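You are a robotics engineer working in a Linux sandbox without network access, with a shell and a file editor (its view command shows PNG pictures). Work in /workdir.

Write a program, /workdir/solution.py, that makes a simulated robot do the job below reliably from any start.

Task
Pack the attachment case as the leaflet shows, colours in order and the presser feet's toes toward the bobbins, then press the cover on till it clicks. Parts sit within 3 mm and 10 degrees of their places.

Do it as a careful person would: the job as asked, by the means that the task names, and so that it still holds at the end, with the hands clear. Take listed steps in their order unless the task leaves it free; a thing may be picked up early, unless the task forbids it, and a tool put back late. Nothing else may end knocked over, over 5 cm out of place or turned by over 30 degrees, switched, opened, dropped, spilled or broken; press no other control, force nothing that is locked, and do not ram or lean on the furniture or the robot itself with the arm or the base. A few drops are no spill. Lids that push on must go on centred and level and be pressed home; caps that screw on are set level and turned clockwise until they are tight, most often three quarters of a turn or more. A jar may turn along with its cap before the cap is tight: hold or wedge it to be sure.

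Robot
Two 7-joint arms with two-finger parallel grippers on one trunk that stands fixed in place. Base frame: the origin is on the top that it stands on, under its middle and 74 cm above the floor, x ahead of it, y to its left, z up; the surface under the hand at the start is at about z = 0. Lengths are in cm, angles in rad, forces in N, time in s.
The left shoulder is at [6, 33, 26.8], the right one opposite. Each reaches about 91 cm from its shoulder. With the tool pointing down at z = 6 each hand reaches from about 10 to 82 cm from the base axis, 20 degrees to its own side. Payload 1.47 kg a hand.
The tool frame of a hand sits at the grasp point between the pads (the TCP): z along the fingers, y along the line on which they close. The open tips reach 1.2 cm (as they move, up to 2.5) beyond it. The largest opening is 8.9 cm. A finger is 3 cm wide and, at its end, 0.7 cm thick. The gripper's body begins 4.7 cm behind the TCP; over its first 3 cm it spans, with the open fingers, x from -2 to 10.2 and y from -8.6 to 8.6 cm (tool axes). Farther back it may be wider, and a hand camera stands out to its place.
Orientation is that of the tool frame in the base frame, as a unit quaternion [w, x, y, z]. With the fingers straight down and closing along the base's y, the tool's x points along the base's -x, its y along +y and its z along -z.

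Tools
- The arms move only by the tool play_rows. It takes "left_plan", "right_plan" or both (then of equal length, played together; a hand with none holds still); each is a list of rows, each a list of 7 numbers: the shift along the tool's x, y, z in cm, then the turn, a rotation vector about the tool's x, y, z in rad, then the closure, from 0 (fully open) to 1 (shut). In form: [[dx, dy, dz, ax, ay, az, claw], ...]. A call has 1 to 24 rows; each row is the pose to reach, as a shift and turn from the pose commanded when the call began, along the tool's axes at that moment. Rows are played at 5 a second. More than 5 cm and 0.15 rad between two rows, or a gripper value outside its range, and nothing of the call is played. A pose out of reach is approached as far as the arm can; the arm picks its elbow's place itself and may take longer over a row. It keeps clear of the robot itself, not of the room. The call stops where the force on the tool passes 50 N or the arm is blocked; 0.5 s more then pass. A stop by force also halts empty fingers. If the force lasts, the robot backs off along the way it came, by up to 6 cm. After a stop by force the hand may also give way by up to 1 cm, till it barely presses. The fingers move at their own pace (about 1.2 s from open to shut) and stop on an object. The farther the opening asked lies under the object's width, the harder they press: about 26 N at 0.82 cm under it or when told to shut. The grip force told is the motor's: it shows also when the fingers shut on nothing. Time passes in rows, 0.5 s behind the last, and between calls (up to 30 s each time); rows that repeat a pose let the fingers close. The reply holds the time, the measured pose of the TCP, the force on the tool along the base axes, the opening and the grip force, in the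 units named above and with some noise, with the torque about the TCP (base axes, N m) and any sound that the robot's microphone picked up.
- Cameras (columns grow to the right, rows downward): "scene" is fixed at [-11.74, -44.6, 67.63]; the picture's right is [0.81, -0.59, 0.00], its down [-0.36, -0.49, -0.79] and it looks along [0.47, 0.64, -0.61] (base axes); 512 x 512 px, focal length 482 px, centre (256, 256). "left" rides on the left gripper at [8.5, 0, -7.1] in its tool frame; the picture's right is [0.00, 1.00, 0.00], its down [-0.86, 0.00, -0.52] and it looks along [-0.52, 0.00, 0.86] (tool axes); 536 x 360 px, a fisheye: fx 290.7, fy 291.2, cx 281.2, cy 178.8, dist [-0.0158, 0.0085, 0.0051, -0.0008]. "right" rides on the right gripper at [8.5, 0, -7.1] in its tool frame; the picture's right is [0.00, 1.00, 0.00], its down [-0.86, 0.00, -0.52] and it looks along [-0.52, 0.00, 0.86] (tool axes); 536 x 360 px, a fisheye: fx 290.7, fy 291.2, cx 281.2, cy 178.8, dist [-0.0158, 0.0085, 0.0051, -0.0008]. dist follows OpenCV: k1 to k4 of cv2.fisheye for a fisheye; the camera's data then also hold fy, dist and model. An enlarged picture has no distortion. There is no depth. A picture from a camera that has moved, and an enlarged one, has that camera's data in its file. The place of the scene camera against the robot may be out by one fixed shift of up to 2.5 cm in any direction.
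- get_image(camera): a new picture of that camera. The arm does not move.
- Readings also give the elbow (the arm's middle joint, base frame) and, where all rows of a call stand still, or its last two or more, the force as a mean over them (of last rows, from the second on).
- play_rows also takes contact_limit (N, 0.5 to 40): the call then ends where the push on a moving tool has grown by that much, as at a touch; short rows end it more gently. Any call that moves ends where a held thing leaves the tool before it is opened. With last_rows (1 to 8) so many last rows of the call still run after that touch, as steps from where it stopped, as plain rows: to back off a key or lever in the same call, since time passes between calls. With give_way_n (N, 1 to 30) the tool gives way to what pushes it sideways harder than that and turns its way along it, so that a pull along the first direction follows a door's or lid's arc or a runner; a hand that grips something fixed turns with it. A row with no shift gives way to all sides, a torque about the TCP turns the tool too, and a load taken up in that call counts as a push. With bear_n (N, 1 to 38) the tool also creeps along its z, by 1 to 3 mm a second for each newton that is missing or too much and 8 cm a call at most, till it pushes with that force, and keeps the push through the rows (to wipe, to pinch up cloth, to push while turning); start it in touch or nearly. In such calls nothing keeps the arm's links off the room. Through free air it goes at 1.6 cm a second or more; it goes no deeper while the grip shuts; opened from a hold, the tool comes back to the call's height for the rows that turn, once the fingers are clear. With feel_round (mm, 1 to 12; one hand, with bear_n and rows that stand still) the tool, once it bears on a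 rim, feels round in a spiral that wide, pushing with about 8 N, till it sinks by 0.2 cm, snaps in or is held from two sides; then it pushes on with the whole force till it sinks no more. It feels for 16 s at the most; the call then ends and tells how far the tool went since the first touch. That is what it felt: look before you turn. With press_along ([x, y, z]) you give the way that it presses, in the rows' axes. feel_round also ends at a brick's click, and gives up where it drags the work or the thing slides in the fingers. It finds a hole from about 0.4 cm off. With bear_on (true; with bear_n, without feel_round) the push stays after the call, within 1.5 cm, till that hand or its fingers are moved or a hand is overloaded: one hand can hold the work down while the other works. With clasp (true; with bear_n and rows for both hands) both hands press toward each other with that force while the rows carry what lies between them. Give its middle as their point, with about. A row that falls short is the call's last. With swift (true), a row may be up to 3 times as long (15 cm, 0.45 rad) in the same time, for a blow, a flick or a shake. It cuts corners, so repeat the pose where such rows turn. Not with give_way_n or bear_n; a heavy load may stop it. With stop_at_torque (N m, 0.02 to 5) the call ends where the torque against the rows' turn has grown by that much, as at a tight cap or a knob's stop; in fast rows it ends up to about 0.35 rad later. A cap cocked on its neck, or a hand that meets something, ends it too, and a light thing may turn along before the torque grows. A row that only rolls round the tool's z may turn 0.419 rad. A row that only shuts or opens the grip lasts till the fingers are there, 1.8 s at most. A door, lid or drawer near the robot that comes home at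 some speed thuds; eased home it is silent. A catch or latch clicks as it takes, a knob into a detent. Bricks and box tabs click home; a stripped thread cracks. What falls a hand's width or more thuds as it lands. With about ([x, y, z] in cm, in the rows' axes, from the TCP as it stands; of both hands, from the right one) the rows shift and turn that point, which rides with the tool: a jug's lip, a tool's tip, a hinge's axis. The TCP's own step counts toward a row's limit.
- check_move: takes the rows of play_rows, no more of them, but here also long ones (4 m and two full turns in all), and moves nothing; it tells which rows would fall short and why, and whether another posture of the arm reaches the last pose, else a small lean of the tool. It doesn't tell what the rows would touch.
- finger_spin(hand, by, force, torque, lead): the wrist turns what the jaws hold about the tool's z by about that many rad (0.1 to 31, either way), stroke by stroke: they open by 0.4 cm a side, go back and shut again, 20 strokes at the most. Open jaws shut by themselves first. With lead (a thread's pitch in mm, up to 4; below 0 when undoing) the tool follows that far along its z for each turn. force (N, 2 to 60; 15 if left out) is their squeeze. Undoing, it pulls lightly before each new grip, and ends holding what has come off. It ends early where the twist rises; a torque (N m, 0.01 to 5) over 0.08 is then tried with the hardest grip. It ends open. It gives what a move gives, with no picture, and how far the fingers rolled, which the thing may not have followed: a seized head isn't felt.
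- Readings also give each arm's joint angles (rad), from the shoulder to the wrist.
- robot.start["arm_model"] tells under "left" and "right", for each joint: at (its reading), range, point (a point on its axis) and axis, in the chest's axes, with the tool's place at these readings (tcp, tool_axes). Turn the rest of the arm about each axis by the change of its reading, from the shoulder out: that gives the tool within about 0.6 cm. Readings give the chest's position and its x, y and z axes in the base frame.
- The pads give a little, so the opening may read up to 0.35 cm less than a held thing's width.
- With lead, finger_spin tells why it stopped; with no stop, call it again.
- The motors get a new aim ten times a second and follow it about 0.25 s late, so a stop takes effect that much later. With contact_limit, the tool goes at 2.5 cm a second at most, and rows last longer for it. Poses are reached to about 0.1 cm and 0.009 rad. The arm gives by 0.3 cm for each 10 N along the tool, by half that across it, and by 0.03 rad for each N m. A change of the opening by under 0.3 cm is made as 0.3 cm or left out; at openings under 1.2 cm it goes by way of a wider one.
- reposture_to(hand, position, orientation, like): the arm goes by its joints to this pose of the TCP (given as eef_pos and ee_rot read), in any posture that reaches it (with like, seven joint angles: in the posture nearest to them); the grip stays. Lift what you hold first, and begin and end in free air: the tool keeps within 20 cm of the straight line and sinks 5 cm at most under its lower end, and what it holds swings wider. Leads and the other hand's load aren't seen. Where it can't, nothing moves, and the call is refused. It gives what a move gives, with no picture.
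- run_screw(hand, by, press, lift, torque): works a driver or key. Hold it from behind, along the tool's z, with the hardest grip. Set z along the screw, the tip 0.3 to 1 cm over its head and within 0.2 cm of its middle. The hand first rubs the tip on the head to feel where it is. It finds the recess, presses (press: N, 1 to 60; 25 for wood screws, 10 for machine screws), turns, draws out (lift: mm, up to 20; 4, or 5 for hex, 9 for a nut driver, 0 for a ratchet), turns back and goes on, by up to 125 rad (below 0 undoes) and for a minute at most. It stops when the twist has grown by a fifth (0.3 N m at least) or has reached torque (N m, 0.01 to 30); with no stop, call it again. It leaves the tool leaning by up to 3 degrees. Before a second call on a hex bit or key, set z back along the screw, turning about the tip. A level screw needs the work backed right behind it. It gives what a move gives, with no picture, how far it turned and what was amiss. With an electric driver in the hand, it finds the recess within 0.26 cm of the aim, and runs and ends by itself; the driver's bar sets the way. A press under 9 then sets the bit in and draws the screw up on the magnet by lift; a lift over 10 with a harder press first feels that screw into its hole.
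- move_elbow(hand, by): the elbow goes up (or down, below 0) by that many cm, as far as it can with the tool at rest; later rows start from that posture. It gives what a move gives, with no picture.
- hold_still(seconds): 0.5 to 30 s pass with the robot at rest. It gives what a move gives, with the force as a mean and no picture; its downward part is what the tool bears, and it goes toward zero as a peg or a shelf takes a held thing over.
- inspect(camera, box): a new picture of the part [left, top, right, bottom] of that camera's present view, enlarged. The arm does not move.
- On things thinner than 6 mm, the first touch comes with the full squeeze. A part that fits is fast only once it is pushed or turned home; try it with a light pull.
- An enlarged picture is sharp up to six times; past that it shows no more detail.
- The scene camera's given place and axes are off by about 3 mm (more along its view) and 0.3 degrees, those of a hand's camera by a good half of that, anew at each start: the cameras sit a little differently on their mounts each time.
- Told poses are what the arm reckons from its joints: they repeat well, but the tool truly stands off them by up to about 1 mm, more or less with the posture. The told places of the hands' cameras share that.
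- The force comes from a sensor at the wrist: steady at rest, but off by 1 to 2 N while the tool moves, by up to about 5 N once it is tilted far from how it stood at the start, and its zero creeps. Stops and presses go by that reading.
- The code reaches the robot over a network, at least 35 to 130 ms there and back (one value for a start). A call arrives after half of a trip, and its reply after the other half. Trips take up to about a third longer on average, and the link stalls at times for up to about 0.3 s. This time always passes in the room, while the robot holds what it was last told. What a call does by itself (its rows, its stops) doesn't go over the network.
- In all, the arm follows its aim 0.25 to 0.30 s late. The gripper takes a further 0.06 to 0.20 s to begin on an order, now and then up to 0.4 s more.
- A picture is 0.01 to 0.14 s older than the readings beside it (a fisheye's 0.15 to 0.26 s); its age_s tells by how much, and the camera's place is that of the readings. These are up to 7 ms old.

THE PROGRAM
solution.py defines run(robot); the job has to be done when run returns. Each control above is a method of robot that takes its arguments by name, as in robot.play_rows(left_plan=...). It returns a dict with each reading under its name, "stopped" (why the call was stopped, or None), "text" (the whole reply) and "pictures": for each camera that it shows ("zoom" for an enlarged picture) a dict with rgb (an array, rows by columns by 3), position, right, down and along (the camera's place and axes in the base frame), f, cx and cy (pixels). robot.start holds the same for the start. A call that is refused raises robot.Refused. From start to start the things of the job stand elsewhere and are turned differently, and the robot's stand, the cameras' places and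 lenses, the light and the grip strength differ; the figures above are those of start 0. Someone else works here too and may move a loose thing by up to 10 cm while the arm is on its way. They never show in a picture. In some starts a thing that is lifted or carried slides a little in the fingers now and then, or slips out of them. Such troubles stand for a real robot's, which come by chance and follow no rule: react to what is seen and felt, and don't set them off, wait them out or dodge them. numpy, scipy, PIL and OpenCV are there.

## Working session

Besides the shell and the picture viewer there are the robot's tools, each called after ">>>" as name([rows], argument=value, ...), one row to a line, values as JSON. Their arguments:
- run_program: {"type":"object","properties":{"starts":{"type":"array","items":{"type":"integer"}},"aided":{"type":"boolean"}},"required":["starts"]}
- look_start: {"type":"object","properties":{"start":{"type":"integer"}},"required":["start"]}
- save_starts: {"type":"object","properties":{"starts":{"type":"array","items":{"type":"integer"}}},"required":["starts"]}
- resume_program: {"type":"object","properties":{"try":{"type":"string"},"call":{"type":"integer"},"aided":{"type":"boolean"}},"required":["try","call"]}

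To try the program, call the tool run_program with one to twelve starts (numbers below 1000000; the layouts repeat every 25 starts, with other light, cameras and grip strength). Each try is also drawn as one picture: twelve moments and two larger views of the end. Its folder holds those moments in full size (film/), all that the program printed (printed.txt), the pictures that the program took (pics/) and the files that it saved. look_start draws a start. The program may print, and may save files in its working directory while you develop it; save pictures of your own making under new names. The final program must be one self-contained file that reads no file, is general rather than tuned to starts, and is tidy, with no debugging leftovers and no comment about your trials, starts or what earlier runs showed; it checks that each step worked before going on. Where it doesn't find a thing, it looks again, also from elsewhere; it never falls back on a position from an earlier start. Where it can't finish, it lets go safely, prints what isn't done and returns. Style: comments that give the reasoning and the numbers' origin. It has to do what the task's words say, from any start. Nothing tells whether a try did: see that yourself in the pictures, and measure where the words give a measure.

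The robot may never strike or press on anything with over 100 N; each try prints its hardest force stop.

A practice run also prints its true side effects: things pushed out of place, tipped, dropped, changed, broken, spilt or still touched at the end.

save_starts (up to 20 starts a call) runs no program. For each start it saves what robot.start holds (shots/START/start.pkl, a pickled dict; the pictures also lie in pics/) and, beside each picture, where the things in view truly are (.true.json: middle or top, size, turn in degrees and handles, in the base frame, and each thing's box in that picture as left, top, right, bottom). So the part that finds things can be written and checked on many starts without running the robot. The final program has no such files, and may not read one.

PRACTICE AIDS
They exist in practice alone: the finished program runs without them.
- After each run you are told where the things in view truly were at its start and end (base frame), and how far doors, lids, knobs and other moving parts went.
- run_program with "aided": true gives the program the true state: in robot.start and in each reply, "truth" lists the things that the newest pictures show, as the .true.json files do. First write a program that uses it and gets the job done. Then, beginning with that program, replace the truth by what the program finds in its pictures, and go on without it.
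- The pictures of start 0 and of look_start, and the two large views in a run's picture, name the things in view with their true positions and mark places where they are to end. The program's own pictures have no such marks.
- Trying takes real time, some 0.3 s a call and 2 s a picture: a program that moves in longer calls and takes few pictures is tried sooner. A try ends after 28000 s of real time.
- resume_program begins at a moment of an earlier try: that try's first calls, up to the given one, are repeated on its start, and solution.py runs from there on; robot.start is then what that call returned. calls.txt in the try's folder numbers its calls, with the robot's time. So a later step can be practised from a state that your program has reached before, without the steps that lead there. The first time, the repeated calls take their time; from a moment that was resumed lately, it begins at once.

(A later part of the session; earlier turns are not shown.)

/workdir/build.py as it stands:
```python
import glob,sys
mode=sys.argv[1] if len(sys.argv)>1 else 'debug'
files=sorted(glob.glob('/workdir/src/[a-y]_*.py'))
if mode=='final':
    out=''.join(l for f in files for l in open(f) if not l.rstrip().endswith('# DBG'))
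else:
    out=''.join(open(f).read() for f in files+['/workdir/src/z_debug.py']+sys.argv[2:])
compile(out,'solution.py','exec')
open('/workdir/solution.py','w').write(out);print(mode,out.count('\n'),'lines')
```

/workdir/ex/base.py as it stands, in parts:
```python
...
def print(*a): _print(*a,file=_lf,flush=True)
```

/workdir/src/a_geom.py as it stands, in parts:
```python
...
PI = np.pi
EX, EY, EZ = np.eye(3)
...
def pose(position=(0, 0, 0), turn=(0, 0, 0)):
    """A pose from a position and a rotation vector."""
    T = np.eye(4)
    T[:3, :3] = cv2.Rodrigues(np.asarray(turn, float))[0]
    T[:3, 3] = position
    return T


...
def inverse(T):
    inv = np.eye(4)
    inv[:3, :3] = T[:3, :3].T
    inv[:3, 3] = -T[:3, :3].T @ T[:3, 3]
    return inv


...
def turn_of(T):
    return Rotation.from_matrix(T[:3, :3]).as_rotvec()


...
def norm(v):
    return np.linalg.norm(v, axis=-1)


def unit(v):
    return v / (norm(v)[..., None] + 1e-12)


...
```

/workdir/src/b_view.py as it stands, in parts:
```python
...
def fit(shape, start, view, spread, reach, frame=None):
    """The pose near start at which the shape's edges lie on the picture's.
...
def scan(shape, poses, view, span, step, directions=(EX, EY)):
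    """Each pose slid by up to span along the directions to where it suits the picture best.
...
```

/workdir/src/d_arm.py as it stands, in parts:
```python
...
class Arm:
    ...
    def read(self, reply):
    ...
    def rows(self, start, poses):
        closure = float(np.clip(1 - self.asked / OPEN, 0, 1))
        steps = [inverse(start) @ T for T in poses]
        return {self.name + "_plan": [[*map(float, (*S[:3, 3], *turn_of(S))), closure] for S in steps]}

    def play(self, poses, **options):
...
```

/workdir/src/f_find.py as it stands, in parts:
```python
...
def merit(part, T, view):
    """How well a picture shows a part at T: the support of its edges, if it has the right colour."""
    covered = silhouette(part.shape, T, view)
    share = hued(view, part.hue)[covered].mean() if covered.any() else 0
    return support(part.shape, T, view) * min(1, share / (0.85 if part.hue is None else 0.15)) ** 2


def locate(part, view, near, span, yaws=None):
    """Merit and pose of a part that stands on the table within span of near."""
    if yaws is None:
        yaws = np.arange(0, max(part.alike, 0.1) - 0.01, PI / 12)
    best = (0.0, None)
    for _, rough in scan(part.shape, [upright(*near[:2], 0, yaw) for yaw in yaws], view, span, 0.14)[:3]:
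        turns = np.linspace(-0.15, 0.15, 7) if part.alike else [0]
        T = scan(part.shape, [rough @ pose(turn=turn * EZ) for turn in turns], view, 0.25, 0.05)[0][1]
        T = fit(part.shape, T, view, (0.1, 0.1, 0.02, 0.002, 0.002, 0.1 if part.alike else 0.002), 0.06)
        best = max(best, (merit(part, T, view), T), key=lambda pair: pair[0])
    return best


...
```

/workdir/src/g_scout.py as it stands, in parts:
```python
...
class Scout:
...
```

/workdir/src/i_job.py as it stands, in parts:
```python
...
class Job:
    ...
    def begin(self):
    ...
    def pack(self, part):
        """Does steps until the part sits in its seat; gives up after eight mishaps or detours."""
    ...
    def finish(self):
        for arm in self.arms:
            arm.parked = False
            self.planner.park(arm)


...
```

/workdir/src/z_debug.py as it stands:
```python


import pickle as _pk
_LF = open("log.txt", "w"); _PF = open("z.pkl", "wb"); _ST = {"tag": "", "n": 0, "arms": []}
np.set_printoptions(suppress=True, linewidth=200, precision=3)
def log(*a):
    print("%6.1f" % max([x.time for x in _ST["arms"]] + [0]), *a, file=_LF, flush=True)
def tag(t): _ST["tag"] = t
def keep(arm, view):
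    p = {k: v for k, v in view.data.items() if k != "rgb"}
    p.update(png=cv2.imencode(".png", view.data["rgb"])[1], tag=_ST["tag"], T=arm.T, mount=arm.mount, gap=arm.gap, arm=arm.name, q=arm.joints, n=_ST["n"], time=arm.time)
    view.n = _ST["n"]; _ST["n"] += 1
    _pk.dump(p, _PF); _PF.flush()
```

View /workdir/runs/014_start0/film.png

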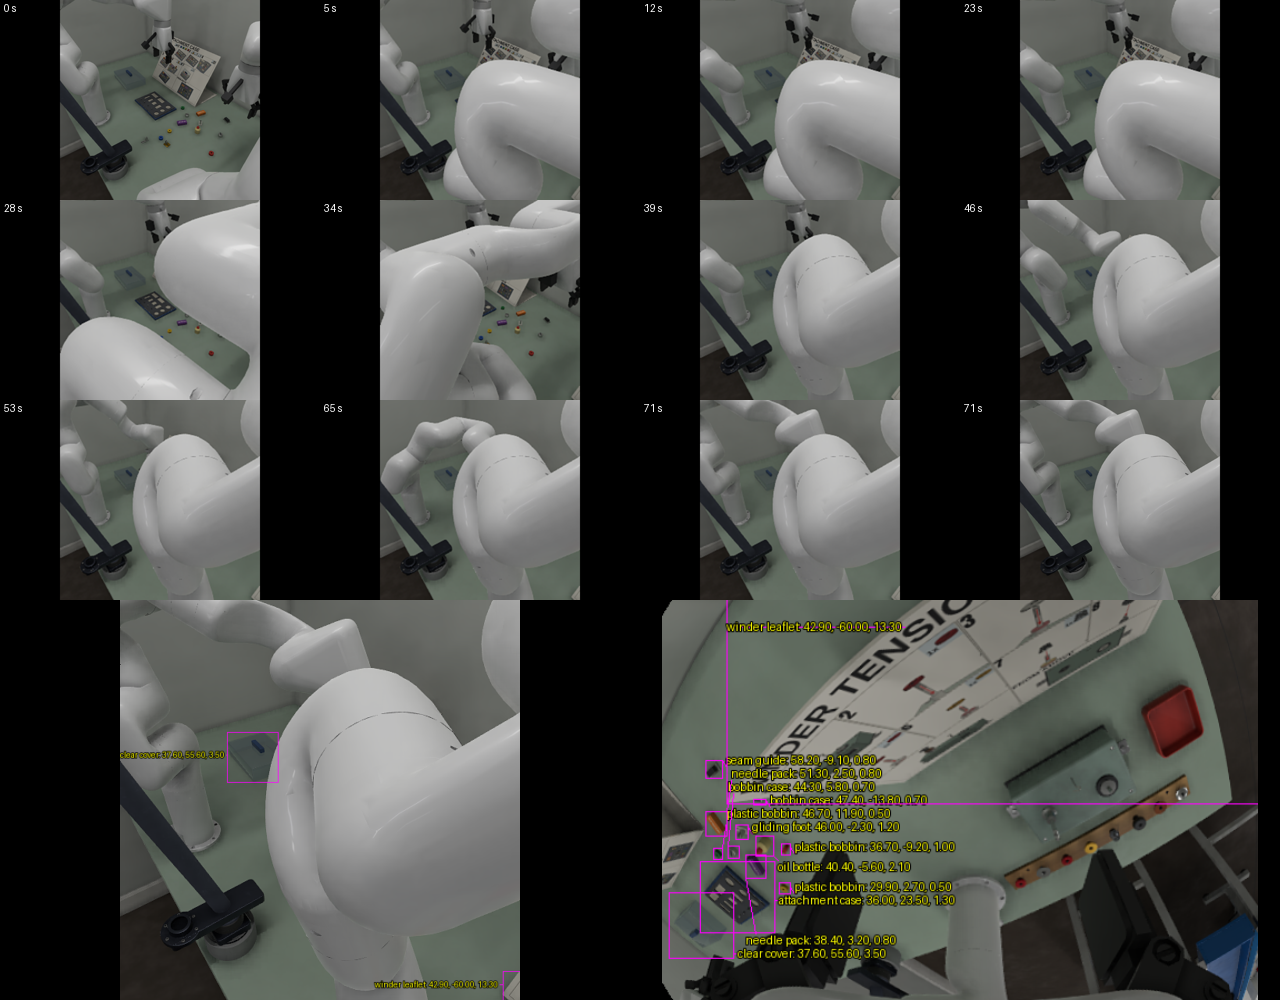

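```bash
cd /workdir; python - <<'E'
import re
def sub(f,a,b):
    s=open(f).read(); assert s.count(a)==1,(f,a,s.count(a)); open(f,'w').write(s.replace(a,b))
sub('src/d_arm.py','''        steps = [inverse(start) @ T for T in poses]
        return {self.name + "_plan": [[*map(float, (*S[:3, 3], *turn_of(S))), closure] for S in steps]}
''','''        rows, last = [], np.zeros(3)
        for T in poses:
            step = inverse(start) @ T
            turn = turn_of(step)
            # Past half a circle the vector would flip, and the robot would turn the other way round.
            last = min(turn, turn - 2 * PI * unit(turn), key=lambda v: norm(v - last))
            rows.append([*map(float, (*step[:3, 3], *last)), closure])
        return {self.name + "_plan": rows}
''')
sub('src/f_find.py','''        T = scan(part.shape, [rough @ pose(turn=turn * EZ) for turn in turns], view, 0.25, 0.05)[0][1]
        T = fit(part.shape, T, view, (0.1, 0.1, 0.02, 0.002, 0.002, 0.1 if part.alike else 0.002), 0.06)
        best = max(best, (merit(part, T, view), T), key=lambda pair: pair[0])
''','''        for _, T in scan(part.shape, [rough @ pose(turn=turn * EZ) for turn in turns], view, 0.25, 0.05)[:1]:
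            T = fit(part.shape, T, view, (0.1, 0.1, 0.02, 0.002, 0.002, 0.1 if part.alike else 0.002), 0.06)
            best = max(best, (merit(part, T, view), T), key=lambda pair: pair[0])
''')
E
cat > ex/stat.py <<'E'

import traceback
_sv = Scout.survey
def _survey(self, near=None):
    if near is None: return _sv(self, near)
    lk = self.lookouts
    self.lookouts = lambda n: list(lk(n))[:3]
    try: return _sv(self, near)
    finally: del self.lookouts
Scout.survey = _survey
def run(robot):
    job = Job(robot)
    job.begin()
    for part in job.parts + [job.cover]:
        try: job.pack(part)
        except Exception: log(traceback.format_exc()); print("EXC", part.name); break
    job.finish()
    print("not done:", [t.name for t in job.parts + [job.cover] if not t.packed])
E
python build.py debug ex/stat.py
```

```text
debug 1650 lines
```

>>> run_program(starts=[1,2,3,4])

```text
start 1: the program ran to its end; ended at 162 s after 107 calls; force stops 0; side effects: case bobbin green is still touched; picture: runs/015_start1/film.png
truly, at the start (base frame, cm): plastic bobbin middle [12.0, 14.7, 0.5], turned -16.0 degrees; plastic bobbin middle [42.0, -3.8, 0.5], turned 59.0 degrees; plastic bobbin middle [20.0, 16.1, 0.5], turned -100.0 degrees; plastic bobbin middle [47.8, 19.9, 0.5], turned -148.0 degrees; bobbin case middle [41.6, -13.8, 0.7], turned -113.0 degrees; bobbin case middle [18.3, -12.7, 0.7], turned -23.0 degrees; zip foot middle [59.0, 4.2, 1.2], turned -93.0 degrees; gliding foot middle [29.4, -6.0, 1.2], turned 90.0 degrees; hemming foot middle [48.7, -12.0, 1.2], turned 22.0 degrees; needle pack middle [39.7, 3.7, 0.8], turned 95.0 degrees; needle pack middle [59.8, -2.9, 0.8], turned -37.0 degrees; oil bottle middle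 [48.3, 36.5, 2.1], turned -155.0 degrees; seam guide middle [54.5, -16.1, 0.8], turned -164.0 degrees; clear cover middle [26.1, 51.5, 3.5], turned 66.0 degrees; attachment case middle [36.0, 23.5, 1.3], turned -90.0 degrees; case leaflet middle [61.9, 27.5, 13.3], turned -90.0 degrees
truly, at the end (base frame, cm): plastic bobbin middle [31.5, 31.0, 2.1], turned -10.0 degrees; plastic bobbin middle [31.5, 27.4, 2.1], turned 60.0 degrees; plastic bobbin middle [20.1, 16.1, 0.5], turned -101.0 degrees; plastic bobbin middle [47.8, 19.9, 0.5], turned -148.0 degrees; bobbin case middle [41.6, -13.8, 0.7], turned -113.0 degrees; bobbin case middle [18.3, -12.7, 0.7], turned -23.0 degrees; zip foot middle [59.0, 4.2, 1.2], turned -93.0 degrees; gliding foot middle [29.4, -6.0, 1.2], turned 90.0 degrees; hemming foot middle [48.7, -12.0, 1.2], turned 22.0 degrees; needle pack middle [39.7, 3.7, 0.8], turned 95.0 degrees; needle pack middle [59.8, -2.9, 0.8], turned -37.0 degrees; oil bottle middle [48.3, 36.5, 2.1], turned -155.0 degrees; seam guide middle [54.5, -16.1, 0.8], turned -164.0 degrees; clear cover middle [26.1, 51.5, 3.5], turned 66.0 degrees; attachment case middle [36.0, 23.5, 1.3], turned -90.0 degrees; winder leaflet middle [42.9, -60.0, 13.3], turned -90.0 degrees
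EXC green bobbin
not done: ['green bobbin', 'blue bobbin', 'zip foot', 'gliding foot', 'hemming foot', 'bobbin case', 'bobbin case', 'orange needle pack', 'purple needle pack', 'oil bottle', 'seam guide', 'cover']

start 2: the program ran to its end; ended at 241 s after 161 calls; force stops 0; side effects: case shell is still touched; picture: runs/015_start2/film.png
truly, at the start (base frame, cm): plastic bobbin middle [38.4, -17.7, 0.5], turned 54.0 degrees; plastic bobbin middle [46.5, 2.9, 0.5], turned -109.0 degrees; plastic bobbin middle [46.7, -7.3, 0.5], turned -4.0 degrees; plastic bobbin middle [28.1, -2.8, 0.5], turned 155.0 degrees; bobbin case middle [43.5, -18.8, 0.7], turned 61.0 degrees; bobbin case middle [18.2, 12.1, 0.7], turned -58.0 degrees; zip foot middle [24.1, 5.8, 1.2], turned -164.0 degrees; gliding foot middle [43.2, 8.6, 1.2], turned -145.0 degrees; hemming foot middle [36.2, -5.1, 1.2], turned -29.0 degrees; needle pack middle [15.7, 6.0, 0.8], turned 152.0 degrees; needle pack middle [27.8, -19.4, 0.8], turned -168.0 degrees; oil bottle middle [23.0, -10.2, 2.1], turned 140.0 degrees; seam guide middle [56.6, -7.7, 0.8], turned 135.0 degrees; clear cover middle [32.0, 61.5, 3.5], turned -6.0 degrees; case leaflet middle [60.6, 25.4, 13.3], turned -91.0 degrees; attachment case middle [36.0, 23.5, 1.3], turned -90.0 degrees
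truly, at the end (base frame, cm): plastic bobbin middle [31.5, 31.0, 2.1], turned 144.0 degrees; plastic bobbin middle [31.5, 27.4, 2.1], turned -22.0 degrees; plastic bobbin middle [31.5, 23.8, 2.1], turned -4.0 degrees; plastic bobbin middle [31.5, 20.2, 2.1], turned 158.0 degrees; bobbin case middle [43.5, -18.8, 0.7], turned 61.0 degrees; bobbin case middle [27.6, 66.6, 33.7], turned 87.0 degrees; zip foot middle [35.8, 31.2, 2.4], turned -90.0 degrees; gliding foot middle [35.8, 27.6, 2.4], turned -90.0 degrees; hemming foot middle [35.9, 23.9, 2.4], turned -90.0 degrees; needle pack middle [15.7, 6.0, 0.8], turned 152.0 degrees; needle pack middle [27.8, -19.4, 0.8], turned -168.0 degrees; oil bottle middle [23.0, -10.2, 2.1], turned 140.0 degrees; seam guide middle [56.6, -7.7, 0.8], turned 135.0 degrees; clear cover middle [32.0, 61.5, 3.5], turned -6.0 degrees; winder leaflet middle [42.9, -60.0, 13.3], turned -90.0 degrees; scrap tray middle [19.0, -79.5, 1.3], turned -90.0 degrees
EXC bobbin case
not done: ['bobbin case', 'bobbin case', 'orange needle pack', 'purple needle pack', 'oil bottle', 'seam guide', 'cover']

start 3: the program ran to its end; ended at 519 s after 313 calls; force stops 0; side effects: none; picture: runs/015_start3/film.png
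truly, at the start (base frame, cm): plastic bobbin middle [9.2, -19.4, 0.5], turned 35.0 degrees; plastic bobbin middle [36.8, -36.1, 0.5], turned 25.0 degrees; plastic bobbin middle [40.6, -55.4, 0.5], turned -89.0 degrees; plastic bobbin middle [54.4, -36.9, 0.5], turned -165.0 degrees; bobbin case middle [19.3, -41.0, 0.7], turned 99.0 degrees; bobbin case middle [40.0, -44.4, 0.7], turned 173.0 degrees; zip foot middle [31.5, -38.8, 1.2], turned -19.0 degrees; gliding foot middle [22.7, -34.6, 1.2], turned -65.0 degrees; hemming foot middle [49.5, -34.7, 1.2], turned -122.0 degrees; needle pack middle [33.6, -29.1, 0.8], turned 101.0 degrees; needle pack middle [18.7, -2.3, 0.8], turned -136.0 degrees; oil bottle middle [14.6, -21.0, 2.1], turned -59.0 degrees; seam guide middle [25.5, -50.9, 0.8], turned -115.0 degrees; clear cover middle [20.0, 14.5, 3.5], turned 23.0 degrees; case leaflet middle [52.8, -6.6, 13.3], turned -83.0 degrees; attachment case middle [31.0, -11.5, 1.3], turned -90.0 degrees
truly, at the end (base frame, cm): plastic bobbin middle [26.5, -4.0, 2.1], turned 36.0 degrees; plastic bobbin middle [26.5, -7.6, 2.1], turned 113.0 degrees; plastic bobbin middle [26.5, -11.2, 2.1], turned 2.0 degrees; plastic bobbin middle [54.4, -36.9, 0.5], turned -165.0 degrees; bobbin case middle [26.8, -18.9, 1.9], turned 90.0 degrees; bobbin case middle [30.8, -18.9, 1.9], turned -90.0 degrees; zip foot middle [30.8, -3.8, 2.4], turned -90.0 degrees; gliding foot middle [30.8, -7.4, 2.4], turned -90.0 degrees; hemming foot middle [49.5, -34.7, 1.2], turned -122.0 degrees; needle pack middle [35.3, -5.1, 2.0], turned -90.0 degrees; needle pack middle [35.4, -11.3, 2.0], turned -90.0 degrees; oil bottle middle [35.0, -18.5, 3.3], turned -58.0 degrees; seam guide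 middle [30.8, -14.9, 2.0], turned -90.0 degrees; clear cover middle [30.5, -10.9, 5.1], turned 95.0 degrees; winder leaflet middle [37.9, -95.0, 13.3], turned -90.0 degrees
blue bobbin: no arm can take it where it lies
blue bobbin: no arm can take it where it lies
blue bobbin: no arm can take it where it lies
blue bobbin: no arm can take it where it lies
blue bobbin: no arm can take it where it lies
blue bobbin: no arm can take it where it lies
blue bobbin: no arm can take it where it lies
blue bobbin: no arm can take it where it lies
hemming foot: no arm can take it where it lies
hemming foot: no arm can take it where it lies
hemming foot: no arm can take it where it lies
hemming foot: no arm can take it where it lies
hemming foot: no arm can take it where it lies
hemming foot: no arm can take it where it lies
hemming foot: no arm can take it where it lies
hemming foot: no arm can take it where it lies
cover: the case is not where it was
cover: it is not where it was
not done: ['blue bobbin', 'hemming foot', 'cover']

start 4: the program ran to its end; ended at 442 s after 318 calls; force stops 0; side effects: none; picture: runs/015_start4/film.png
truly, at the start (base frame, cm): plastic bobbin middle [33.9, -25.1, 0.5], turned 24.0 degrees; plastic bobbin middle [12.7, 4.4, 0.5], turned -13.0 degrees; plastic bobbin middle [25.8, -3.2, 0.5], turned 74.0 degrees; plastic bobbin middle [21.1, -9.1, 0.5], turned 165.0 degrees; bobbin case middle [38.6, -0.5, 0.7], turned 42.0 degrees; bobbin case middle [13.8, 9.4, 0.7], turned -132.0 degrees; zip foot middle [44.4, 2.8, 1.2], turned -2.0 degrees; gliding foot middle [43.7, 24.9, 1.2], turned -29.0 degrees; hemming foot middle [41.0, -9.5, 1.2], turned -149.0 degrees; needle pack middle [48.7, -12.9, 0.8], turned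 -1.0 degrees; needle pack middle [40.1, -23.6, 0.8], turned -35.0 degrees; oil bottle middle [26.6, -10.7, 2.1], turned 95.0 degrees; seam guide middle [56.2, -4.4, 0.8], turned -111.0 degrees; clear cover middle [30.4, 47.4, 3.5], turned 42.0 degrees; case leaflet middle [56.9, 22.5, 13.3], turned -90.0 degrees; attachment case middle [31.0, 18.5, 1.3], turned -90.0 degrees
truly, at the end (base frame, cm): plastic bobbin middle [26.4, 25.9, 2.1], turned 114.0 degrees; plastic bobbin middle [21.0, 15.6, 1.0], turned 13.0 degrees; plastic bobbin middle [26.5, 18.8, 2.1], turned 75.0 degrees; plastic bobbin middle [26.5, 15.2, 2.1], turned -107.0 degrees; bobbin case middle [26.7, 11.1, 1.9], turned 89.0 degrees; bobbin case middle [30.7, 11.1, 1.9], turned -94.0 degrees; zip foot middle [44.4, 2.8, 1.2], turned -2.0 degrees; gliding foot middle [43.7, 24.9, 1.2], turned -29.0 degrees; hemming foot middle [30.8, 18.9, 2.4], turned -90.0 degrees; needle pack middle [35.3, 24.9, 2.0], turned 90.0 degrees; needle pack middle [35.3, 18.7, 2.0], turned 90.0 degrees; oil bottle middle [34.9, 11.6, 3.3], turned 95.0 degrees; seam guide middle [30.8, 15.1, 2.0], turned -90.0 degrees; clear cover middle [30.3, 18.7, 5.0], turned -92.0 degrees; winder leaflet middle [37.9, -65.0, 13.3], turned -90.0 degrees; scrap tray middle [14.0, -84.5, 1.3], turned -90.0 degrees
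yellow bobbin: it slipped out of the fingers
zip foot: no arm can take it where it lies
zip foot: no arm can take it where it lies
zip foot: no arm can take it where it lies
zip foot: no arm can take it where it lies
zip foot: no arm can take it where it lies
zip foot: no arm can take it where it lies
zip foot: no arm can take it where it lies
zip foot: no arm can take it where it lies
gliding foot: no arm can take it where it lies
gliding foot: no arm can take it where it lies
gliding foot: no arm can take it where it lies
gliding foot: no arm can take it where it lies
gliding foot: no arm can take it where it lies
gliding foot: no arm can take it where it lies
gliding foot: no arm can take it where it lies
gliding foot: no arm can take it where it lies
cover: the case is not where it was
cover: it is not where it was
cover: the fingers met something on their way down
cover: the fingers met something on their way down
cover: the fingers met something on their way down
cover: the case is not where it was
cover: the fingers met something on their way down
cover: the fingers met something on their way down
not done: ['yellow bobbin', 'zip foot', 'gliding foot', 'cover']
```

```bash
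cd /workdir; for s in 1 2; do echo == $s; tail -22 runs/015_start$s/log.txt | cut -c1-200; done; echo; grep -v speck runs/015_start4/log.txt | cut -c1-210 | awk '!s[$0]++' | sed -n 24,140p
```

```text
== 1
  File "solution.py", line 1647, in run
    try: job.pack(part)
         ~~~~~~~~^^^^^^
  File "solution.py", line 1436, in pack
    self.step(part)
    ~~~~~~~~~^^^^^^
  File "solution.py", line 1454, in step
    self.bring(plan)
    ~~~~~~~~~~^^^^^^
  File "solution.py", line 1524, in bring
    way = self.planner.carry(plan, start, arm.solve(arm.joints, start))
  File "solution.py", line 1340, in carry
    return self.room.route(plan.arm, start, joints, self.over(plan), load_points(plan.part, plan.grip), 0, [plan.part])
           ~~~~~~~~~~~~~~~^^^^^^^^^^^^^^^^^^^^^^^^^^^^^^^^^^^^^^^^^^^^^^^^^^^^^^^^^^^^^^^^^^^^^^^^^^^^^^^^^^^^^^^^^^^^^
  File "solution.py", line 871, in route
    poses = level_way(arm, start, joints, goal, bow, turning)
  File "solution.py", line 903, in level_way
    first = arm.side * joints[6] + wrap(arm.twist(start) - arm.side * joints[6])
                       ~~~~~~^^^
TypeError: 'NoneType' object is not subscriptable

 162.0 parked right -0.6 [-2.307  0.693  2.157  1.901 -0.562  1.651  0.52 ]
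== 2
    try: job.pack(part)
         ~~~~~~~~^^^^^^
  File "solution.py", line 1436, in pack
    self.step(part)
    ~~~~~~~~~^^^^^^
  File "solution.py", line 1454, in step
    self.bring(plan)
    ~~~~~~~~~~^^^^^^
  File "solution.py", line 1524, in bring
    way = self.planner.carry(plan, start, arm.solve(arm.joints, start))
  File "solution.py", line 1340, in carry
    return self.room.route(plan.arm, start, joints, self.over(plan), load_points(plan.part, plan.grip), 0, [plan.part])
           ~~~~~~~~~~~~~~~^^^^^^^^^^^^^^^^^^^^^^^^^^^^^^^^^^^^^^^^^^^^^^^^^^^^^^^^^^^^^^^^^^^^^^^^^^^^^^^^^^^^^^^^^^^^^
  File "solution.py", line 871, in route
    poses = level_way(arm, start, joints, goal, bow, turning)
  File "solution.py", line 903, in level_way
    first = arm.side * joints[6] + wrap(arm.twist(start) - arm.side * joints[6])
                       ~~~~~~^^^
TypeError: 'NoneType' object is not subscriptable

 240.0 parked left 1.0 [ 0.052 -0.429 -0.826  1.922 -0.311  1.524  0.293]
 241.2 parked right -1.0 [ 0.185 -0.501 -0.901  1.916 -0.386  1.55   0.358]

  36.1 == red bobbin [ 33.901 -25.164   0.001]
  43.6 parked left 1.0 [-0.024 -0.401 -0.773  1.927 -0.279  1.508  0.257]
  49.0 case fit 25 0.88 [30.799 18.389 -0.095] [-0.005  0.005 -0.001]
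  52.0 case fit 26 0.80 [31.031 18.418 -0.082] [-0.003  0.002 -0.001]
  54.8 case fit 27 0.84 [31.084 18.511 -0.02 ] [ 0.    -0.001 -0.   ]
  58.0 case fit 28 0.85 [31.004 18.758 -0.059] [ 0.005 -0.002 -0.001]
  60.9 case fit 29 0.87 [30.871 18.702 -0.048] [ 0.002  0.003 -0.002]
  60.9 mount 5 [-0.091  0.011  0.093 -0.002 -0.003 -0.001 30.915 18.552 -0.131 -1.572] [0.764 0.589 1.047 0.598 0.565 0.299]
  60.9 option right red bobbin cost 1.5 w 2.1 lean 0.00 twists -1.32 -0.71 35
  69.7 pick fit 30 0.82 (array([-0.024,  0.043, -0.029]), np.float64(-0.0))
  75.8 gripped 2.07 [ 0.061  0.031 -0.024] [-0.1 -0.1  0.8]
  75.8 carry 22 top 4.613531942966816
  82.0 case fit 31 0.89 [30.838 18.535 -0.133] [-0.001 -0.001 -0.002]
  82.0 held fit 32 0.75 [ 0.05  -0.042  0.01 ] [0.001 0.004 0.   ]
  87.5 right STOP stopped in row 15 (right hand): the force on the tool changed by as much as was asked; the commanded pose now lies on the row's line, as far along as the tool got HEARD  at [26.43 26.04  4.3 ]
  87.5 probe red bobbin short 0.11 side [0.04  0.013] [0.8 0.1 1.2]
  90.2 after 33 red bobbin 0.92 [-0.037 -0.021  0.024] [0.005 0.003 0.   ]
  90.2 == yellow bobbin [12.676  4.304  0.001]
  90.2 option right yellow bobbin cost 1.9 w 2.1 lean 0.00 twists -1.39 0.35 14
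  94.3 pick fit 34 0.86 (array([-0.067,  0.153, -0.021]), np.float64(0.0))
 100.2 gripped 2.04 [0.03  0.017 0.014] [-0.1  0.1  0.5]
 100.2 carry 14 top 4.447287939321761
 103.4 right STOP stopped in row 14 (right hand): the held thing left the tool; the commanded pose is now the measured one HEARD  at [23.47 18.88  6.55] gap 1.32 F [0.  0.3 0.2]
 103.4 DROP yellow bobbin [23.449 18.857  3.83 ] 1.32
 103.4 MISHAP yellow bobbin it slipped out of the fingers
 103.4 survey 0 [-inf -80.] [67. 81.] 
   case 1.00 (array([30.84, 18.54, -0.13]), -90) 
   red bobbin 1.00 (array([26.35, 26.05,  1.42]), 90) 
   yellow bobbin 0.00 None 
 103.4 == green bobbin [25.843 -3.253  0.004]
 103.4 option right green bobbin cost 0.1 w 2.1 lean 0.00 twists 0.06 -0.15 13
 107.5 pick fit 36 0.92 (array([-0.106,  0.173, -0.017]), np.float64(-0.0))
 113.0 gripped 2.04 [-0.038  0.013  0.061] [0.  0.2 1. ]
 113.0 carry 9 top 4.444024540263314
 116.2 case fit 37 0.82 [30.939 18.474 -0.132] [-0.002  0.    -0.001]
 116.2 held fit 38 0.78 [ 0.019 -0.04   0.009] [-0.     0.002  0.   ]
 120.5 right STOP stopped in row 10 (right hand): the force on the tool changed by as much as was asked; the commanded pose now lies on the row's line, as far along as the tool got HEARD  at [26.43 18.78  4.51]
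 120.5 probe green bobbin short 0.39 side [-0.02   0.058] [-0.1  1.2  0.2]
 121.9 case fit 40 0.82 [30.89  18.504 -0.148] [-0.003  0.002  0.001]
 121.9 held fit 41 0.78 [ 0.021 -0.039  0.01 ] [0.    0.004 0.   ]
 127.3 right STOP stopped in row 15 (right hand): the force on the tool changed by as much as was asked; the commanded pose now lies on the row's line, as far along as the tool got HEARD  at [26.42 18.79  4.23]
 127.3 probe green bobbin short 0.12 side [0.013 0.041] [0.2 0.1 1.3]
 130.1 after 42 green bobbin 0.84 [-0.025 -0.003  0.026] [-0.002  0.002 -0.   ]
 130.1 == blue bobbin [21.096 -9.138  0.002]
 130.1 option right blue bobbin cost 1.0 w 2.1 lean 0.00 twists -1.01 0.40 15
 134.3 pick fit 43 0.90 (array([-0.05 ,  0.162, -0.015]), np.float64(0.0))
 139.6 gripped 2.01 [ 0.074 -0.066  0.001] [0.  0.3 0.4]
 139.6 carry 13 top 4.451395980124632
 143.5 case fit 44 0.88 [30.928 18.57   0.009] [-0.001  0.001 -0.   ]
 143.5 held fit 45 0.84 [ 0.049 -0.039  0.004] [-0.001 -0.003  0.   ]
 148.5 right STOP stopped in row 14 (right hand): the force on the tool changed by as much as was asked; the commanded pose now lies on the row's line, as far along as the tool got HEARD  at [26.43 15.3   4.35]
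 148.5 probe blue bobbin short 0.03 side [-0.044  0.009] [-0.1  0.2  0.7]
 151.3 after 46 blue bobbin 0.90 [ 0.006  0.06  -0.002] [-0.     0.003 -0.   ]
 151.3 == zip foot [44.391  2.691 -0.006]
 151.3 MISHAP zip foot no arm can take it where it lies
 151.3 == gliding foot [43.644 24.817 -0.004]
 151.3 MISHAP gliding foot no arm can take it where it lies
 151.3 == hemming foot [41.022 -9.605 -0.007]
 151.3 option right hemming foot cost 0.4 w 1.0 lean 0.00 twists -0.04 0.46 14
 157.7 pick fit 47 0.76 (array([-0.062,  0.197, -0.018]), np.float64(-0.0))
 163.2 gripped 0.99 [-0.015  0.024  0.007] [ 0.  -0.1  0.3]
 163.2 carry 13 top 4.253664156794898
 167.0 case fit 48 0.84 [30.82  18.581 -0.009] [0.002 0.    0.001]
 167.0 held fit 49 0.63 [ 0.093 -0.035  0.008] [-0.005 -0.006  0.   ]
 170.9 right STOP stopped in row 8 (right hand): the force on the tool changed by as much as was asked; the commanded pose now lies on the row's line, as far along as the tool got HEARD  at [31.06 18.18  4.75] 
 170.9 probe hemming foot short 0.12 side [-0.011  0.031] [0.  0.  0.8]
 173.7 after 50 hemming foot 0.85 [ 0.073 -0.015 -0.029] [ 0.001 -0.003 -0.001]
 173.7 == bobbin case [38.627 -0.546 -0.005]
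 173.7 option right bobbin case cost 0.3 w 2.3 lean 0.00 twists 0.47 0.96 11
 177.1 pick fit 51 0.81 (array([-0.154,  0.194, -0.013]), np.float64(-0.01))
 183.0 gripped 2.28 [ 0.018  0.013 -0.008] [ 0.2 -0.1  0.7]
 183.0 carry 7 top 4.2138637365177125
 185.6 case fit 52 0.85 [30.832 18.565  0.012] [ 0.003 -0.004  0.004]
 185.6 held fit 53 0.77 [ 0.01  -0.04   0.007] [-0.001  0.001 -0.008]
 190.0 right STOP stopped in row 10 (right hand): the force on the tool changed by as much as was asked; the commanded pose now lies on the row's line, as far along as the tool got HEARD  at [26.56 11.19  4.21]
 190.0 probe bobbin case short -0.03 side [-0.013  0.022] [0.4 0.  0.8]
 193.0 after 54 bobbin case 0.69 [ 0.012 -0.013 -0.014] [ 0.002 -0.001  0.003]
 193.0 == bobbin case [13.82   9.298 -0.004]
 193.0 option right bobbin case cost 0.6 w 2.3 lean 0.00 twists 1.02 2.08 8
 195.8 pick fit 55 0.79 (array([-0.155,  0.097, -0.025]), np.float64(-0.0))
 201.6 gripped 2.28 [-0.021  0.013 -0.048] [0.3 0.3 0.5]
 201.6 carry 8 top 4.467813239378535
 204.6 case fit 56 0.86 [30.869 18.537 -0.058] [ 0.003 -0.003  0.012]
 204.6 held fit 57 0.86 [-0.014 -0.032  0.002] [ 0.001 -0.002 -0.005]
 208.9 right STOP stopped in row 9 (right hand): the force on the tool changed by as much as was asked; the commanded pose now lies on the row's line, as far along as the tool got HEARD  at [30.63 11.14  4.27] 
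 208.9 probe bobbin case short 0.05 side [-0.028 -0.009] [0.  0.3 0.5]
 211.9 after 58 bobbin case 0.77 [-0.01  -0.013 -0.003] [ 0.001  0.001 -0.002]
 211.9 == orange needle pack [ 48.752 -12.987  -0.007]
 211.9 option right orange needle pack cost 2.7 w 2.2 lean 0.00 twists -0.46 0.48 27
 219.0 pick fit 59 0.82 (array([ 0.009,  0.159, -0.003]), np.float64(-0.0))
 224.6 gripped 2.19 [-0.013 -0.088 -0.008] [-0.1  0.1  1. ]
 224.6 carry 22 top 4.828120686080686
 230.8 case fit 60 0.73 [30.826 18.556 -0.073] [-0.001  0.004  0.002]
 230.8 held fit 61 0.77 [-0.043 -0.048  0.011] [0.001 0.012 0.005]
 235.4 right STOP stopped in row 11 (right hand): the force on the tool changed by as much as was asked; the commanded pose now lies on the row's line, as far along as the tool got HEARD  at [35.26 25.07  4.31]
 235.4 probe orange needle pack short 0.08 side [-0.014  0.042] [0.1 0.6 1.1]
 238.4 after 62 orange needle pack 0.77 [ 0.014 -0.046  0.045] [-0.     0.001  0.003]
 238.4 == purple needle pack [ 40.145 -23.711  -0.02 ]
 238.4 option right purple needle pack cost 1.6 w 2.2 lean 0.00 twists -0.88 0.52 22
 244.4 pick fit 63 0.71 (array([ 0.062,  0.139, -0.02 ]), np.float64(0.0))
 250.0 gripped 2.19 [0.029 0.03  0.052] [ 0.2 -0.3  0.5]
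 250.0 carry 18 top 4.169435060780032
 255.4 case fit 64 0.79 [30.866 18.568 -0.032] [0.    0.001 0.003]
 255.4 held fit 65 0.84 [-0.086 -0.033  0.01 ] [-0.001  0.011 -0.   ]
 259.8 right STOP stopped in row 10 (right hand): the force on the tool changed by as much as was asked; the commanded pose now lies on the row's line, as far along as the tool got HEARD  at [35.3  18.95  4.3 ]
 259.8 probe purple needle pack short 0.08 side [-0.005  0.029] [0.1 0.1 1.3]
 262.5 after 66 purple needle pack 0.81 [-0.042 -0.045  0.02 ] [-0.    -0.002 -0.   ]
 262.5 == oil bottle [ 26.631 -10.801  -0.007]
 262.5 option right oil bottle cost 0.3 w 2.6 lean 0.00 twists -0.30 -0.47 15
 266.8 pick fit 67 0.81 (array([-0.077,  0.174, -0.032]), np.float64(0.0))
 272.3 gripped 2.55 [ 0.004  0.087 -0.018] [ 0.2 -0.1  0.2]
 272.3 carry 10 top 4.2212796514570625
 275.5 case fit 68 0.75 [30.908 18.604 -0.011] [ 0.001  0.006 -0.002]
 275.5 held fit 69 0.76 [-0.03  -0.042  0.018] [ 0.001 -0.008 -0.   ]
 280.0 right STOP stopped in row 10 (right hand): the force on the tool changed by as much as was asked; the commanded pose now lies on the row's line, as far along as the tool got HEARD  at [35.   11.54  4.46]
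 280.0 probe oil bottle short 0.02 side [ 0.053 -0.025] [0.3 0.1 0.8]
 282.9 after 70 oil bottle 0.88 [-0.049 -0.046 -0.01 ] [ 0.001 -0.003  0.   ]
```

```bash
cd /workdir; grep -v speck runs/015_start4/log.txt | cut -c1-170 | awk '!s[$0]++' | sed -n '148,200p'; echo; grep -E "option|check|parked|survey|mount|leaflet|cover|MISHAP" runs/015_start3/log.txt | cut -c1-200 | awk '!s[$0]++'|head -70; ls -la runs/015_start3 runs/015_start4
```

```text
 306.3 option right seam guide cost 1.4 w 1.2 lean 0.00 twists -0.01 -1.11 15
 310.2 pick fit 72 0.80 (array([ 0.039, -0.09 , -0.039]), np.float64(-0.01))
 315.9 gripped 1.2 [ 0.052 -0.013  0.018] [0.3 0.6 0.1]
 315.9 carry 14 top 6.937696551498814
 319.9 case fit 73 0.86 [30.873 18.585 -0.048] [0.001 0.001 0.001]
 319.9 held fit 74 0.82 [-0.047 -0.027  0.007] [0.001 0.002 0.001]
 324.6 right STOP stopped in row 11 (right hand): the force on the tool changed by as much as was asked; the commanded pose now lies on the row's line, as far along as th
 324.6 probe seam guide short -0.01 side [-0.006  0.022] [0.5 0.9 0.3]
 327.3 after 75 seam guide 0.81 [ 0.033  0.024 -0.038] [-0.001  0.    -0.001]
 327.3 == cover [30.475 47.056  0.133]
 336.3 parked right -1.0 [-2.342  1.065  2.192  1.836 -0.871  1.951  0.798]
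 343.4 case fit 76 0.90 [31.014 18.594 -0.052] [-0.002 -0.001  0.003]
 346.3 case fit 77 0.90 [30.931 18.508 -0.005] [-0.    -0.002  0.001]
 350.7 case fit 78 0.88 [30.986 18.398 -0.08 ] [-0.001 -0.    -0.   ]
 353.5 case fit 79 0.89 [31.105 18.433 -0.066] [-0.     0.002  0.002]
 353.5 mount 4 [-0.124 -0.036 -0.043  0.     0.002 -0.001 31.019 18.487 -0.018 -1.569] [0.685 0.37  1.11  0.162 0.209 0.396]
 353.5 option left cover cost 2.7 w 1.6 lean 0.00 twists 0.22 -1.04 13
 357.2 cover fit 0.87 [30.436 47.42  -0.118] [ 0.001 -0.002  0.742]
 362.5 gripped 1.59 [ 0.041 -0.024 -0.113] [ 0.1 -0.2  0.5]
 362.5 carry 19 top 7.153827663253519
 368.1 case fit 81 0.49 [30.977 18.475 -0.012] [-0.002  0.001  0.004]
 368.1 MISHAP cover the case is not where it was
 368.1 == cover [30.436 47.42  -0.118]
 368.1 option left cover cost 1.0 w 1.6 lean 0.00 twists 0.21 -1.04 18
 373.1 cover fit 0.05 [29.352 48.168 -0.076] [ 0.001 -0.001  0.842]
 373.1 MISHAP cover it is not where it was
 387.8 cover fit 0.50 [29.559 19.607 -0.005] [-0.027 -0.01   1.577]
 387.8 survey 3 [-inf -80.] [67. 81.] 
   case 1.00 (array([31.02, 18.49, -0.02]), -90) 
   cover 0.50 (array([29.56, 19.61, -0.  ]), 90) 
   red bobbin 1.00 (array([26.5 , 25.98,  1.55]), -90) 
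   green bobbin 1.00 (array([26.52, 18.78,  1.55]), -90) 
   blue bobbin 1.00 (array([26.53, 15.18,  1.55]), -90) 
   hemming foot 1.00 (array([30.82, 18.99,  1.2 ]), -90) 
   bobbin case 1.00 (array([26.74, 11.08,  1.2 ]), -90) 
   bobbin case 1.00 (array([30.74, 11.09,  1.2 ]), -90) 
   orange needle pack 1.00 (array([35.4, 24.9,  1.2]), -90) 
   purple needle pack 1.00 (array([35.42, 18.7 ,  1.2 ]), -90) 
   oil bottle 1.00 (array([35.03, 11.5 ,  1.2 ]), -90) 
   seam guide 1.00 (array([30.83, 15.09,  1.2 ]), -90)
 387.8 == cover [29.559 19.607 -0.005]
 387.8 option left cover cost 0.1 w 1.6 lean 0.00 twists -1.05 -1.04 13
 394.4 cover fit 0.51 [29.612 20.586  0.367] [-0.032 -0.016  1.608]
 398.2 left STOP stopped in row 8 (left hand): the force on the tool changed by as much as was asked; the commanded pose now lies on the row's line, as far along as the t
 399.6 MISHAP cover the fingers met something on their way down
 399.6 == cover [29.612 20.586  0.367]
 399.6 option left cover cost 0.0 w 1.6 lean 0.00 twists -1.05 -1.04 1
 401.0 cover fit 0.57 [29.687 20.45   0.646] [-0.039 -0.026  1.598]
 404.7 left STOP stopped in row 8 (left hand): the force on the tool changed by as much as was asked; the commanded pose now lies on the row's line, as far along as the t
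 406.1 MISHAP cover the fingers met something on their way down
 406.1 == cover [29.687 20.45   0.646]
 406.1 option left cover cost 0.0 w 1.6 lean 0.00 twists -1.05 -1.04 1
 407.5 cover fit 0.62 [29.672 20.433  0.856] [-0.045 -0.026  1.595]

  39.8 cover fit 0.87 [20.039 14.104  0.177] [-0.005 -0.     0.394]
  44.8 leaflet 0.89127904 [49.5 28. ] -120.00000000000001
  44.8 leaflet fit [49.421 27.692] -120.49524573949752
  44.8 leaflet 0.6988287 [ 44.  -15.5] -82.50000000000001
  44.8 leaflet fit [ 44.073 -14.21 ] -83.13584018907476
  44.8 survey 4 [ -inf -107.] [66.5 51. ] 
   cover 0.87 (array([20.04, 14.1 ,  0.18]), 23) 
  53.4 parked right -1.0 [-1.077 -0.258  0.068  1.93   0.014  1.471 -0.009]
  68.3 mount 5 [  0.027   0.141   0.131   0.     -0.001   0.001  30.948 -11.528  -0.004  -1.573] [0.359 1.061 1.102 0.371 0.804 0.435]
  68.3 option left red bobbin cost 4.7 w 2.1 lean 0.55 twists 1.50 1.40 None
  68.3 option left red bobbin cost 4.7 w 2.1 lean 0.55 twists 1.50 1.28 None
  68.3 check left hand would fall short: row 9, 10, 11, 12, 13, 14, 15, 16, 17, 18, 19, 20 (row 9: the arm would meet the other arm; short by 2.9 cm and 0.07 rad; another posture of the arm reaches th
  68.3 option left red bobbin cost 4.9 w 2.1 lean 0.55 twists -0.06 -0.29 None
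  68.3 option left red bobbin cost 5.3 w 2.1 lean 0.30 twists 2.04 1.82 None
  68.3 check left hand would fall short: row 9, 10, 11, 12, 13, 14, 15, 16, 17 (row 9: the arm would meet the other arm; short by 2.9 cm and 0.07 rad; another posture of the arm reaches the last pose)
  68.3 option left red bobbin cost 5.4 w 2.1 lean 0.55 twists -0.06 -1.34 None
  68.3 option left red bobbin cost 5.7 w 2.1 lean 0.30 twists 2.04 0.89 None
  68.3 option left red bobbin cost 6.1 w 2.1 lean 0.55 twists -2.15 -0.64 None
  68.3 option left red bobbin cost 6.4 w 2.1 lean 0.55 twists -2.15 -1.32 None
  68.3 option left red bobbin cost 6.9 w 2.1 lean 0.30 twists -2.68 -1.86 None
  68.3 option left red bobbin cost 7.5 w 2.1 lean 0.30 twists -2.68 -0.81 None
  68.3 option left red bobbin cost 8.5 w 2.1 lean 0.55 twists 2.03 1.80 31
  97.8 option left red bobbin cost 0.1 w 2.1 lean 0.00 twists 1.81 1.59 9
 125.4 parked left 0.2 [ 0.428 -0.309 -0.52   1.932 -0.152  1.478  0.147]
 142.8 mount 4 [ -0.052  -0.048   0.009   0.     -0.001   0.001  30.974 -11.491   0.012  -1.571] [0.323 0.638 0.499 0.39  0.545 0.291]
 142.8 option right yellow bobbin cost 2.3 w 2.1 lean 0.00 twists 0.11 0.68 26
 168.6 option right green bobbin cost 0.1 w 2.1 lean 0.00 twists 0.58 0.76 24
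 195.5 MISHAP blue bobbin no arm can take it where it lies
 195.5 option right zip foot cost 2.3 w 1.0 lean 0.00 twists -0.14 -2.43 17
 221.6 option right gliding foot cost 4.6 w 1.0 lean 0.00 twists 2.13 0.80 None
 229.5 parked right -1.0 [-0.635 -0.267 -0.311  1.925 -0.077  1.475  0.072]
 229.5 option left gliding foot cost 10.4 w 1.0 lean 0.00 twists 0.20 -0.57 None
 229.5 option right gliding foot cost 5.3 w 1.0 lean 0.00 twists 2.13 2.08 None
 229.5 option right gliding foot cost 5.8 w 1.0 lean 0.00 twists 2.13 1.10 None
 229.5 option right gliding foot cost 6.1 w 1.0 lean 0.30 twists -1.06 -1.09 None
 229.5 option right gliding foot cost 6.4 w 1.0 lean 0.30 twists 2.08 2.05 None
 229.5 option right gliding foot cost 6.5 w 1.0 lean 0.30 twists -1.06 -0.05 None
 229.5 option right gliding foot cost 6.7 w 1.0 lean 0.55 twists -1.03 -1.07 19
 256.8 option right gliding foot cost 1.6 w 1.0 lean 0.00 twists 2.08 0.80 28
 281.6 MISHAP hemming foot no arm can take it where it lies
 281.6 option right bobbin case cost 3.8 w 2.3 lean 0.30 twists 0.19 -0.03 None
 281.6 option right bobbin case cost 4.0 w 2.3 lean 0.30 twists 0.72 0.50 None
 281.6 option right bobbin case cost 4.0 w 2.3 lean 0.30 twists -0.34 -0.55 None
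 281.6 option right bobbin case cost 4.1 w 2.3 lean 0.30 twists 0.19 1.03 None
 281.6 option right bobbin case cost 4.3 w 2.3 lean 0.30 twists 0.72 1.55 None
 281.6 option right bobbin case cost 4.3 w 2.3 lean 0.30 twists -0.34 0.50 None
 281.6 option right bobbin case cost 4.6 w 2.3 lean 0.30 twists -0.87 -1.08 None
 281.6 option right bobbin case cost 4.7 w 2.3 lean 0.55 twists 0.18 -0.03 20
 313.0 option right bobbin case cost 0.8 w 2.3 lean 0.00 twists -0.03 -1.12 9
 333.6 option right bobbin case cost 0.5 w 2.3 lean 0.00 twists -1.36 -0.52 14
 354.9 option right orange needle pack cost 4.9 w 4.8 lean 0.00 twists 0.06 2.38 7
 377.7 option right purple needle pack cost 1.5 w 2.2 lean 0.00 twists -0.41 0.93 21
 400.3 option right oil bottle cost 4.0 w 2.6 lean 0.30 twists 0.10 -0.05 None
 400.3 option right oil bottle cost 4.1 w 2.6 lean 0.30 twists 0.63 0.48 None
 400.3 option right oil bottle cost 4.3 w 2.6 lean 0.30 twists -0.43 -0.58 None
 400.3 option right oil bottle cost 4.3 w 2.6 lean 0.30 twists -0.43 -0.64 None
 400.3 option right oil bottle cost 4.4 w 2.6 lean 0.30 twists 0.10 1.00 None
 400.3 option right oil bottle cost 4.6 w 2.6 lean 0.30 twists 0.63 1.53 None
 400.3 option right oil bottle cost 4.7 w 2.6 lean 0.55 twists 0.09 -0.05 12
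 424.4 option right oil bottle cost 0.5 w 2.6 lean 0.00 twists -0.58 0.06 10
 444.4 option right seam guide cost 1.0 w 1.2 lean 0.00 twists 0.33 -0.64 None
 444.4 option right seam guide cost 2.7 w 1.2 lean 0.00 twists 0.33 2.53 None
 444.4 option right seam guide cost 5.1 w 1.2 lean 0.00 twists -2.83 -0.64 None
 444.4 option right seam guide cost 5.4 w 2.6 lean 0.00 twists -1.28 -2.22 None
 444.4 option right seam guide cost 6.6 w 2.6 lean 0.00 twists 1.91 0.96 None
 444.4 option right seam guide cost 7.1 w 2.6 lean 0.00 twists -1.28 0.96 None
 444.4 option right seam guide cost 7.1 w 2.6 lean 0.00 twists 1.91 -2.22 None
 444.4 option right seam guide cost 7.8 w 1.2 lean 0.00 twists -2.83 2.53 None
 444.4 option right seam guide cost 0.1 w 1.2 lean 0.00 twists 0.33 0.38 16
 469.8 option right seam guide cost 0.9 w 1.2 lean 0.00 twists 0.38 -0.64 3
runs/015_start3:
total 31484
drwxr-xr-x  4 agent agent     4096 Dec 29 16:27 .
drwxr-xr-x 29 agent agent     4096 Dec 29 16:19 ..
-rw-r--r--  1 agent agent     6575 Jan  1  1970 calls.txt
drwxr-xr-x  2 agent agent     4096 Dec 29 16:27 film
-rw-r--r--  1 agent agent  1012911 Jan  1  1970 film.png
-rw-r--r--  1 agent agent    23196 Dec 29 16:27 log.txt
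drwxr-xr-x  2 agent agent     4096 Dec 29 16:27 pics
-rw-r--r--  1 agent agent      861 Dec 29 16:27 printed.txt
-rw-r--r--  1 agent agent    78665 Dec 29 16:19 solution.py
-rw-r--r--  1 agent agent 31080201 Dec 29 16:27 z.pkl

runs/015_start4:
total 31596
drwxr-xr-x  4 agent agent     4096 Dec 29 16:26 .
drwxr-xr-x 29 agent agent     4096 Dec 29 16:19 ..
-rw-r--r--  1 agent agent     6659 Jan  1  1970 calls.txt
drwxr-xr-x  2 agent agent     4096 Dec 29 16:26 film
-rw-r--r--  1 agent agent  1134083 Jan  1  1970 film.png
-rw-r--r--  1 agent agent    21813 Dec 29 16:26 log.txt
drwxr-xr-x  2 agent agent    12288 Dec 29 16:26 pics
-rw-r--r--  1 agent agent     1187 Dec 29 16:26 printed.txt
-rw-r--r--  1 agent agent    78665 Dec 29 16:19 solution.py
-rw-r--r--  1 agent agent 31071809 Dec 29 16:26 z.pkl
```

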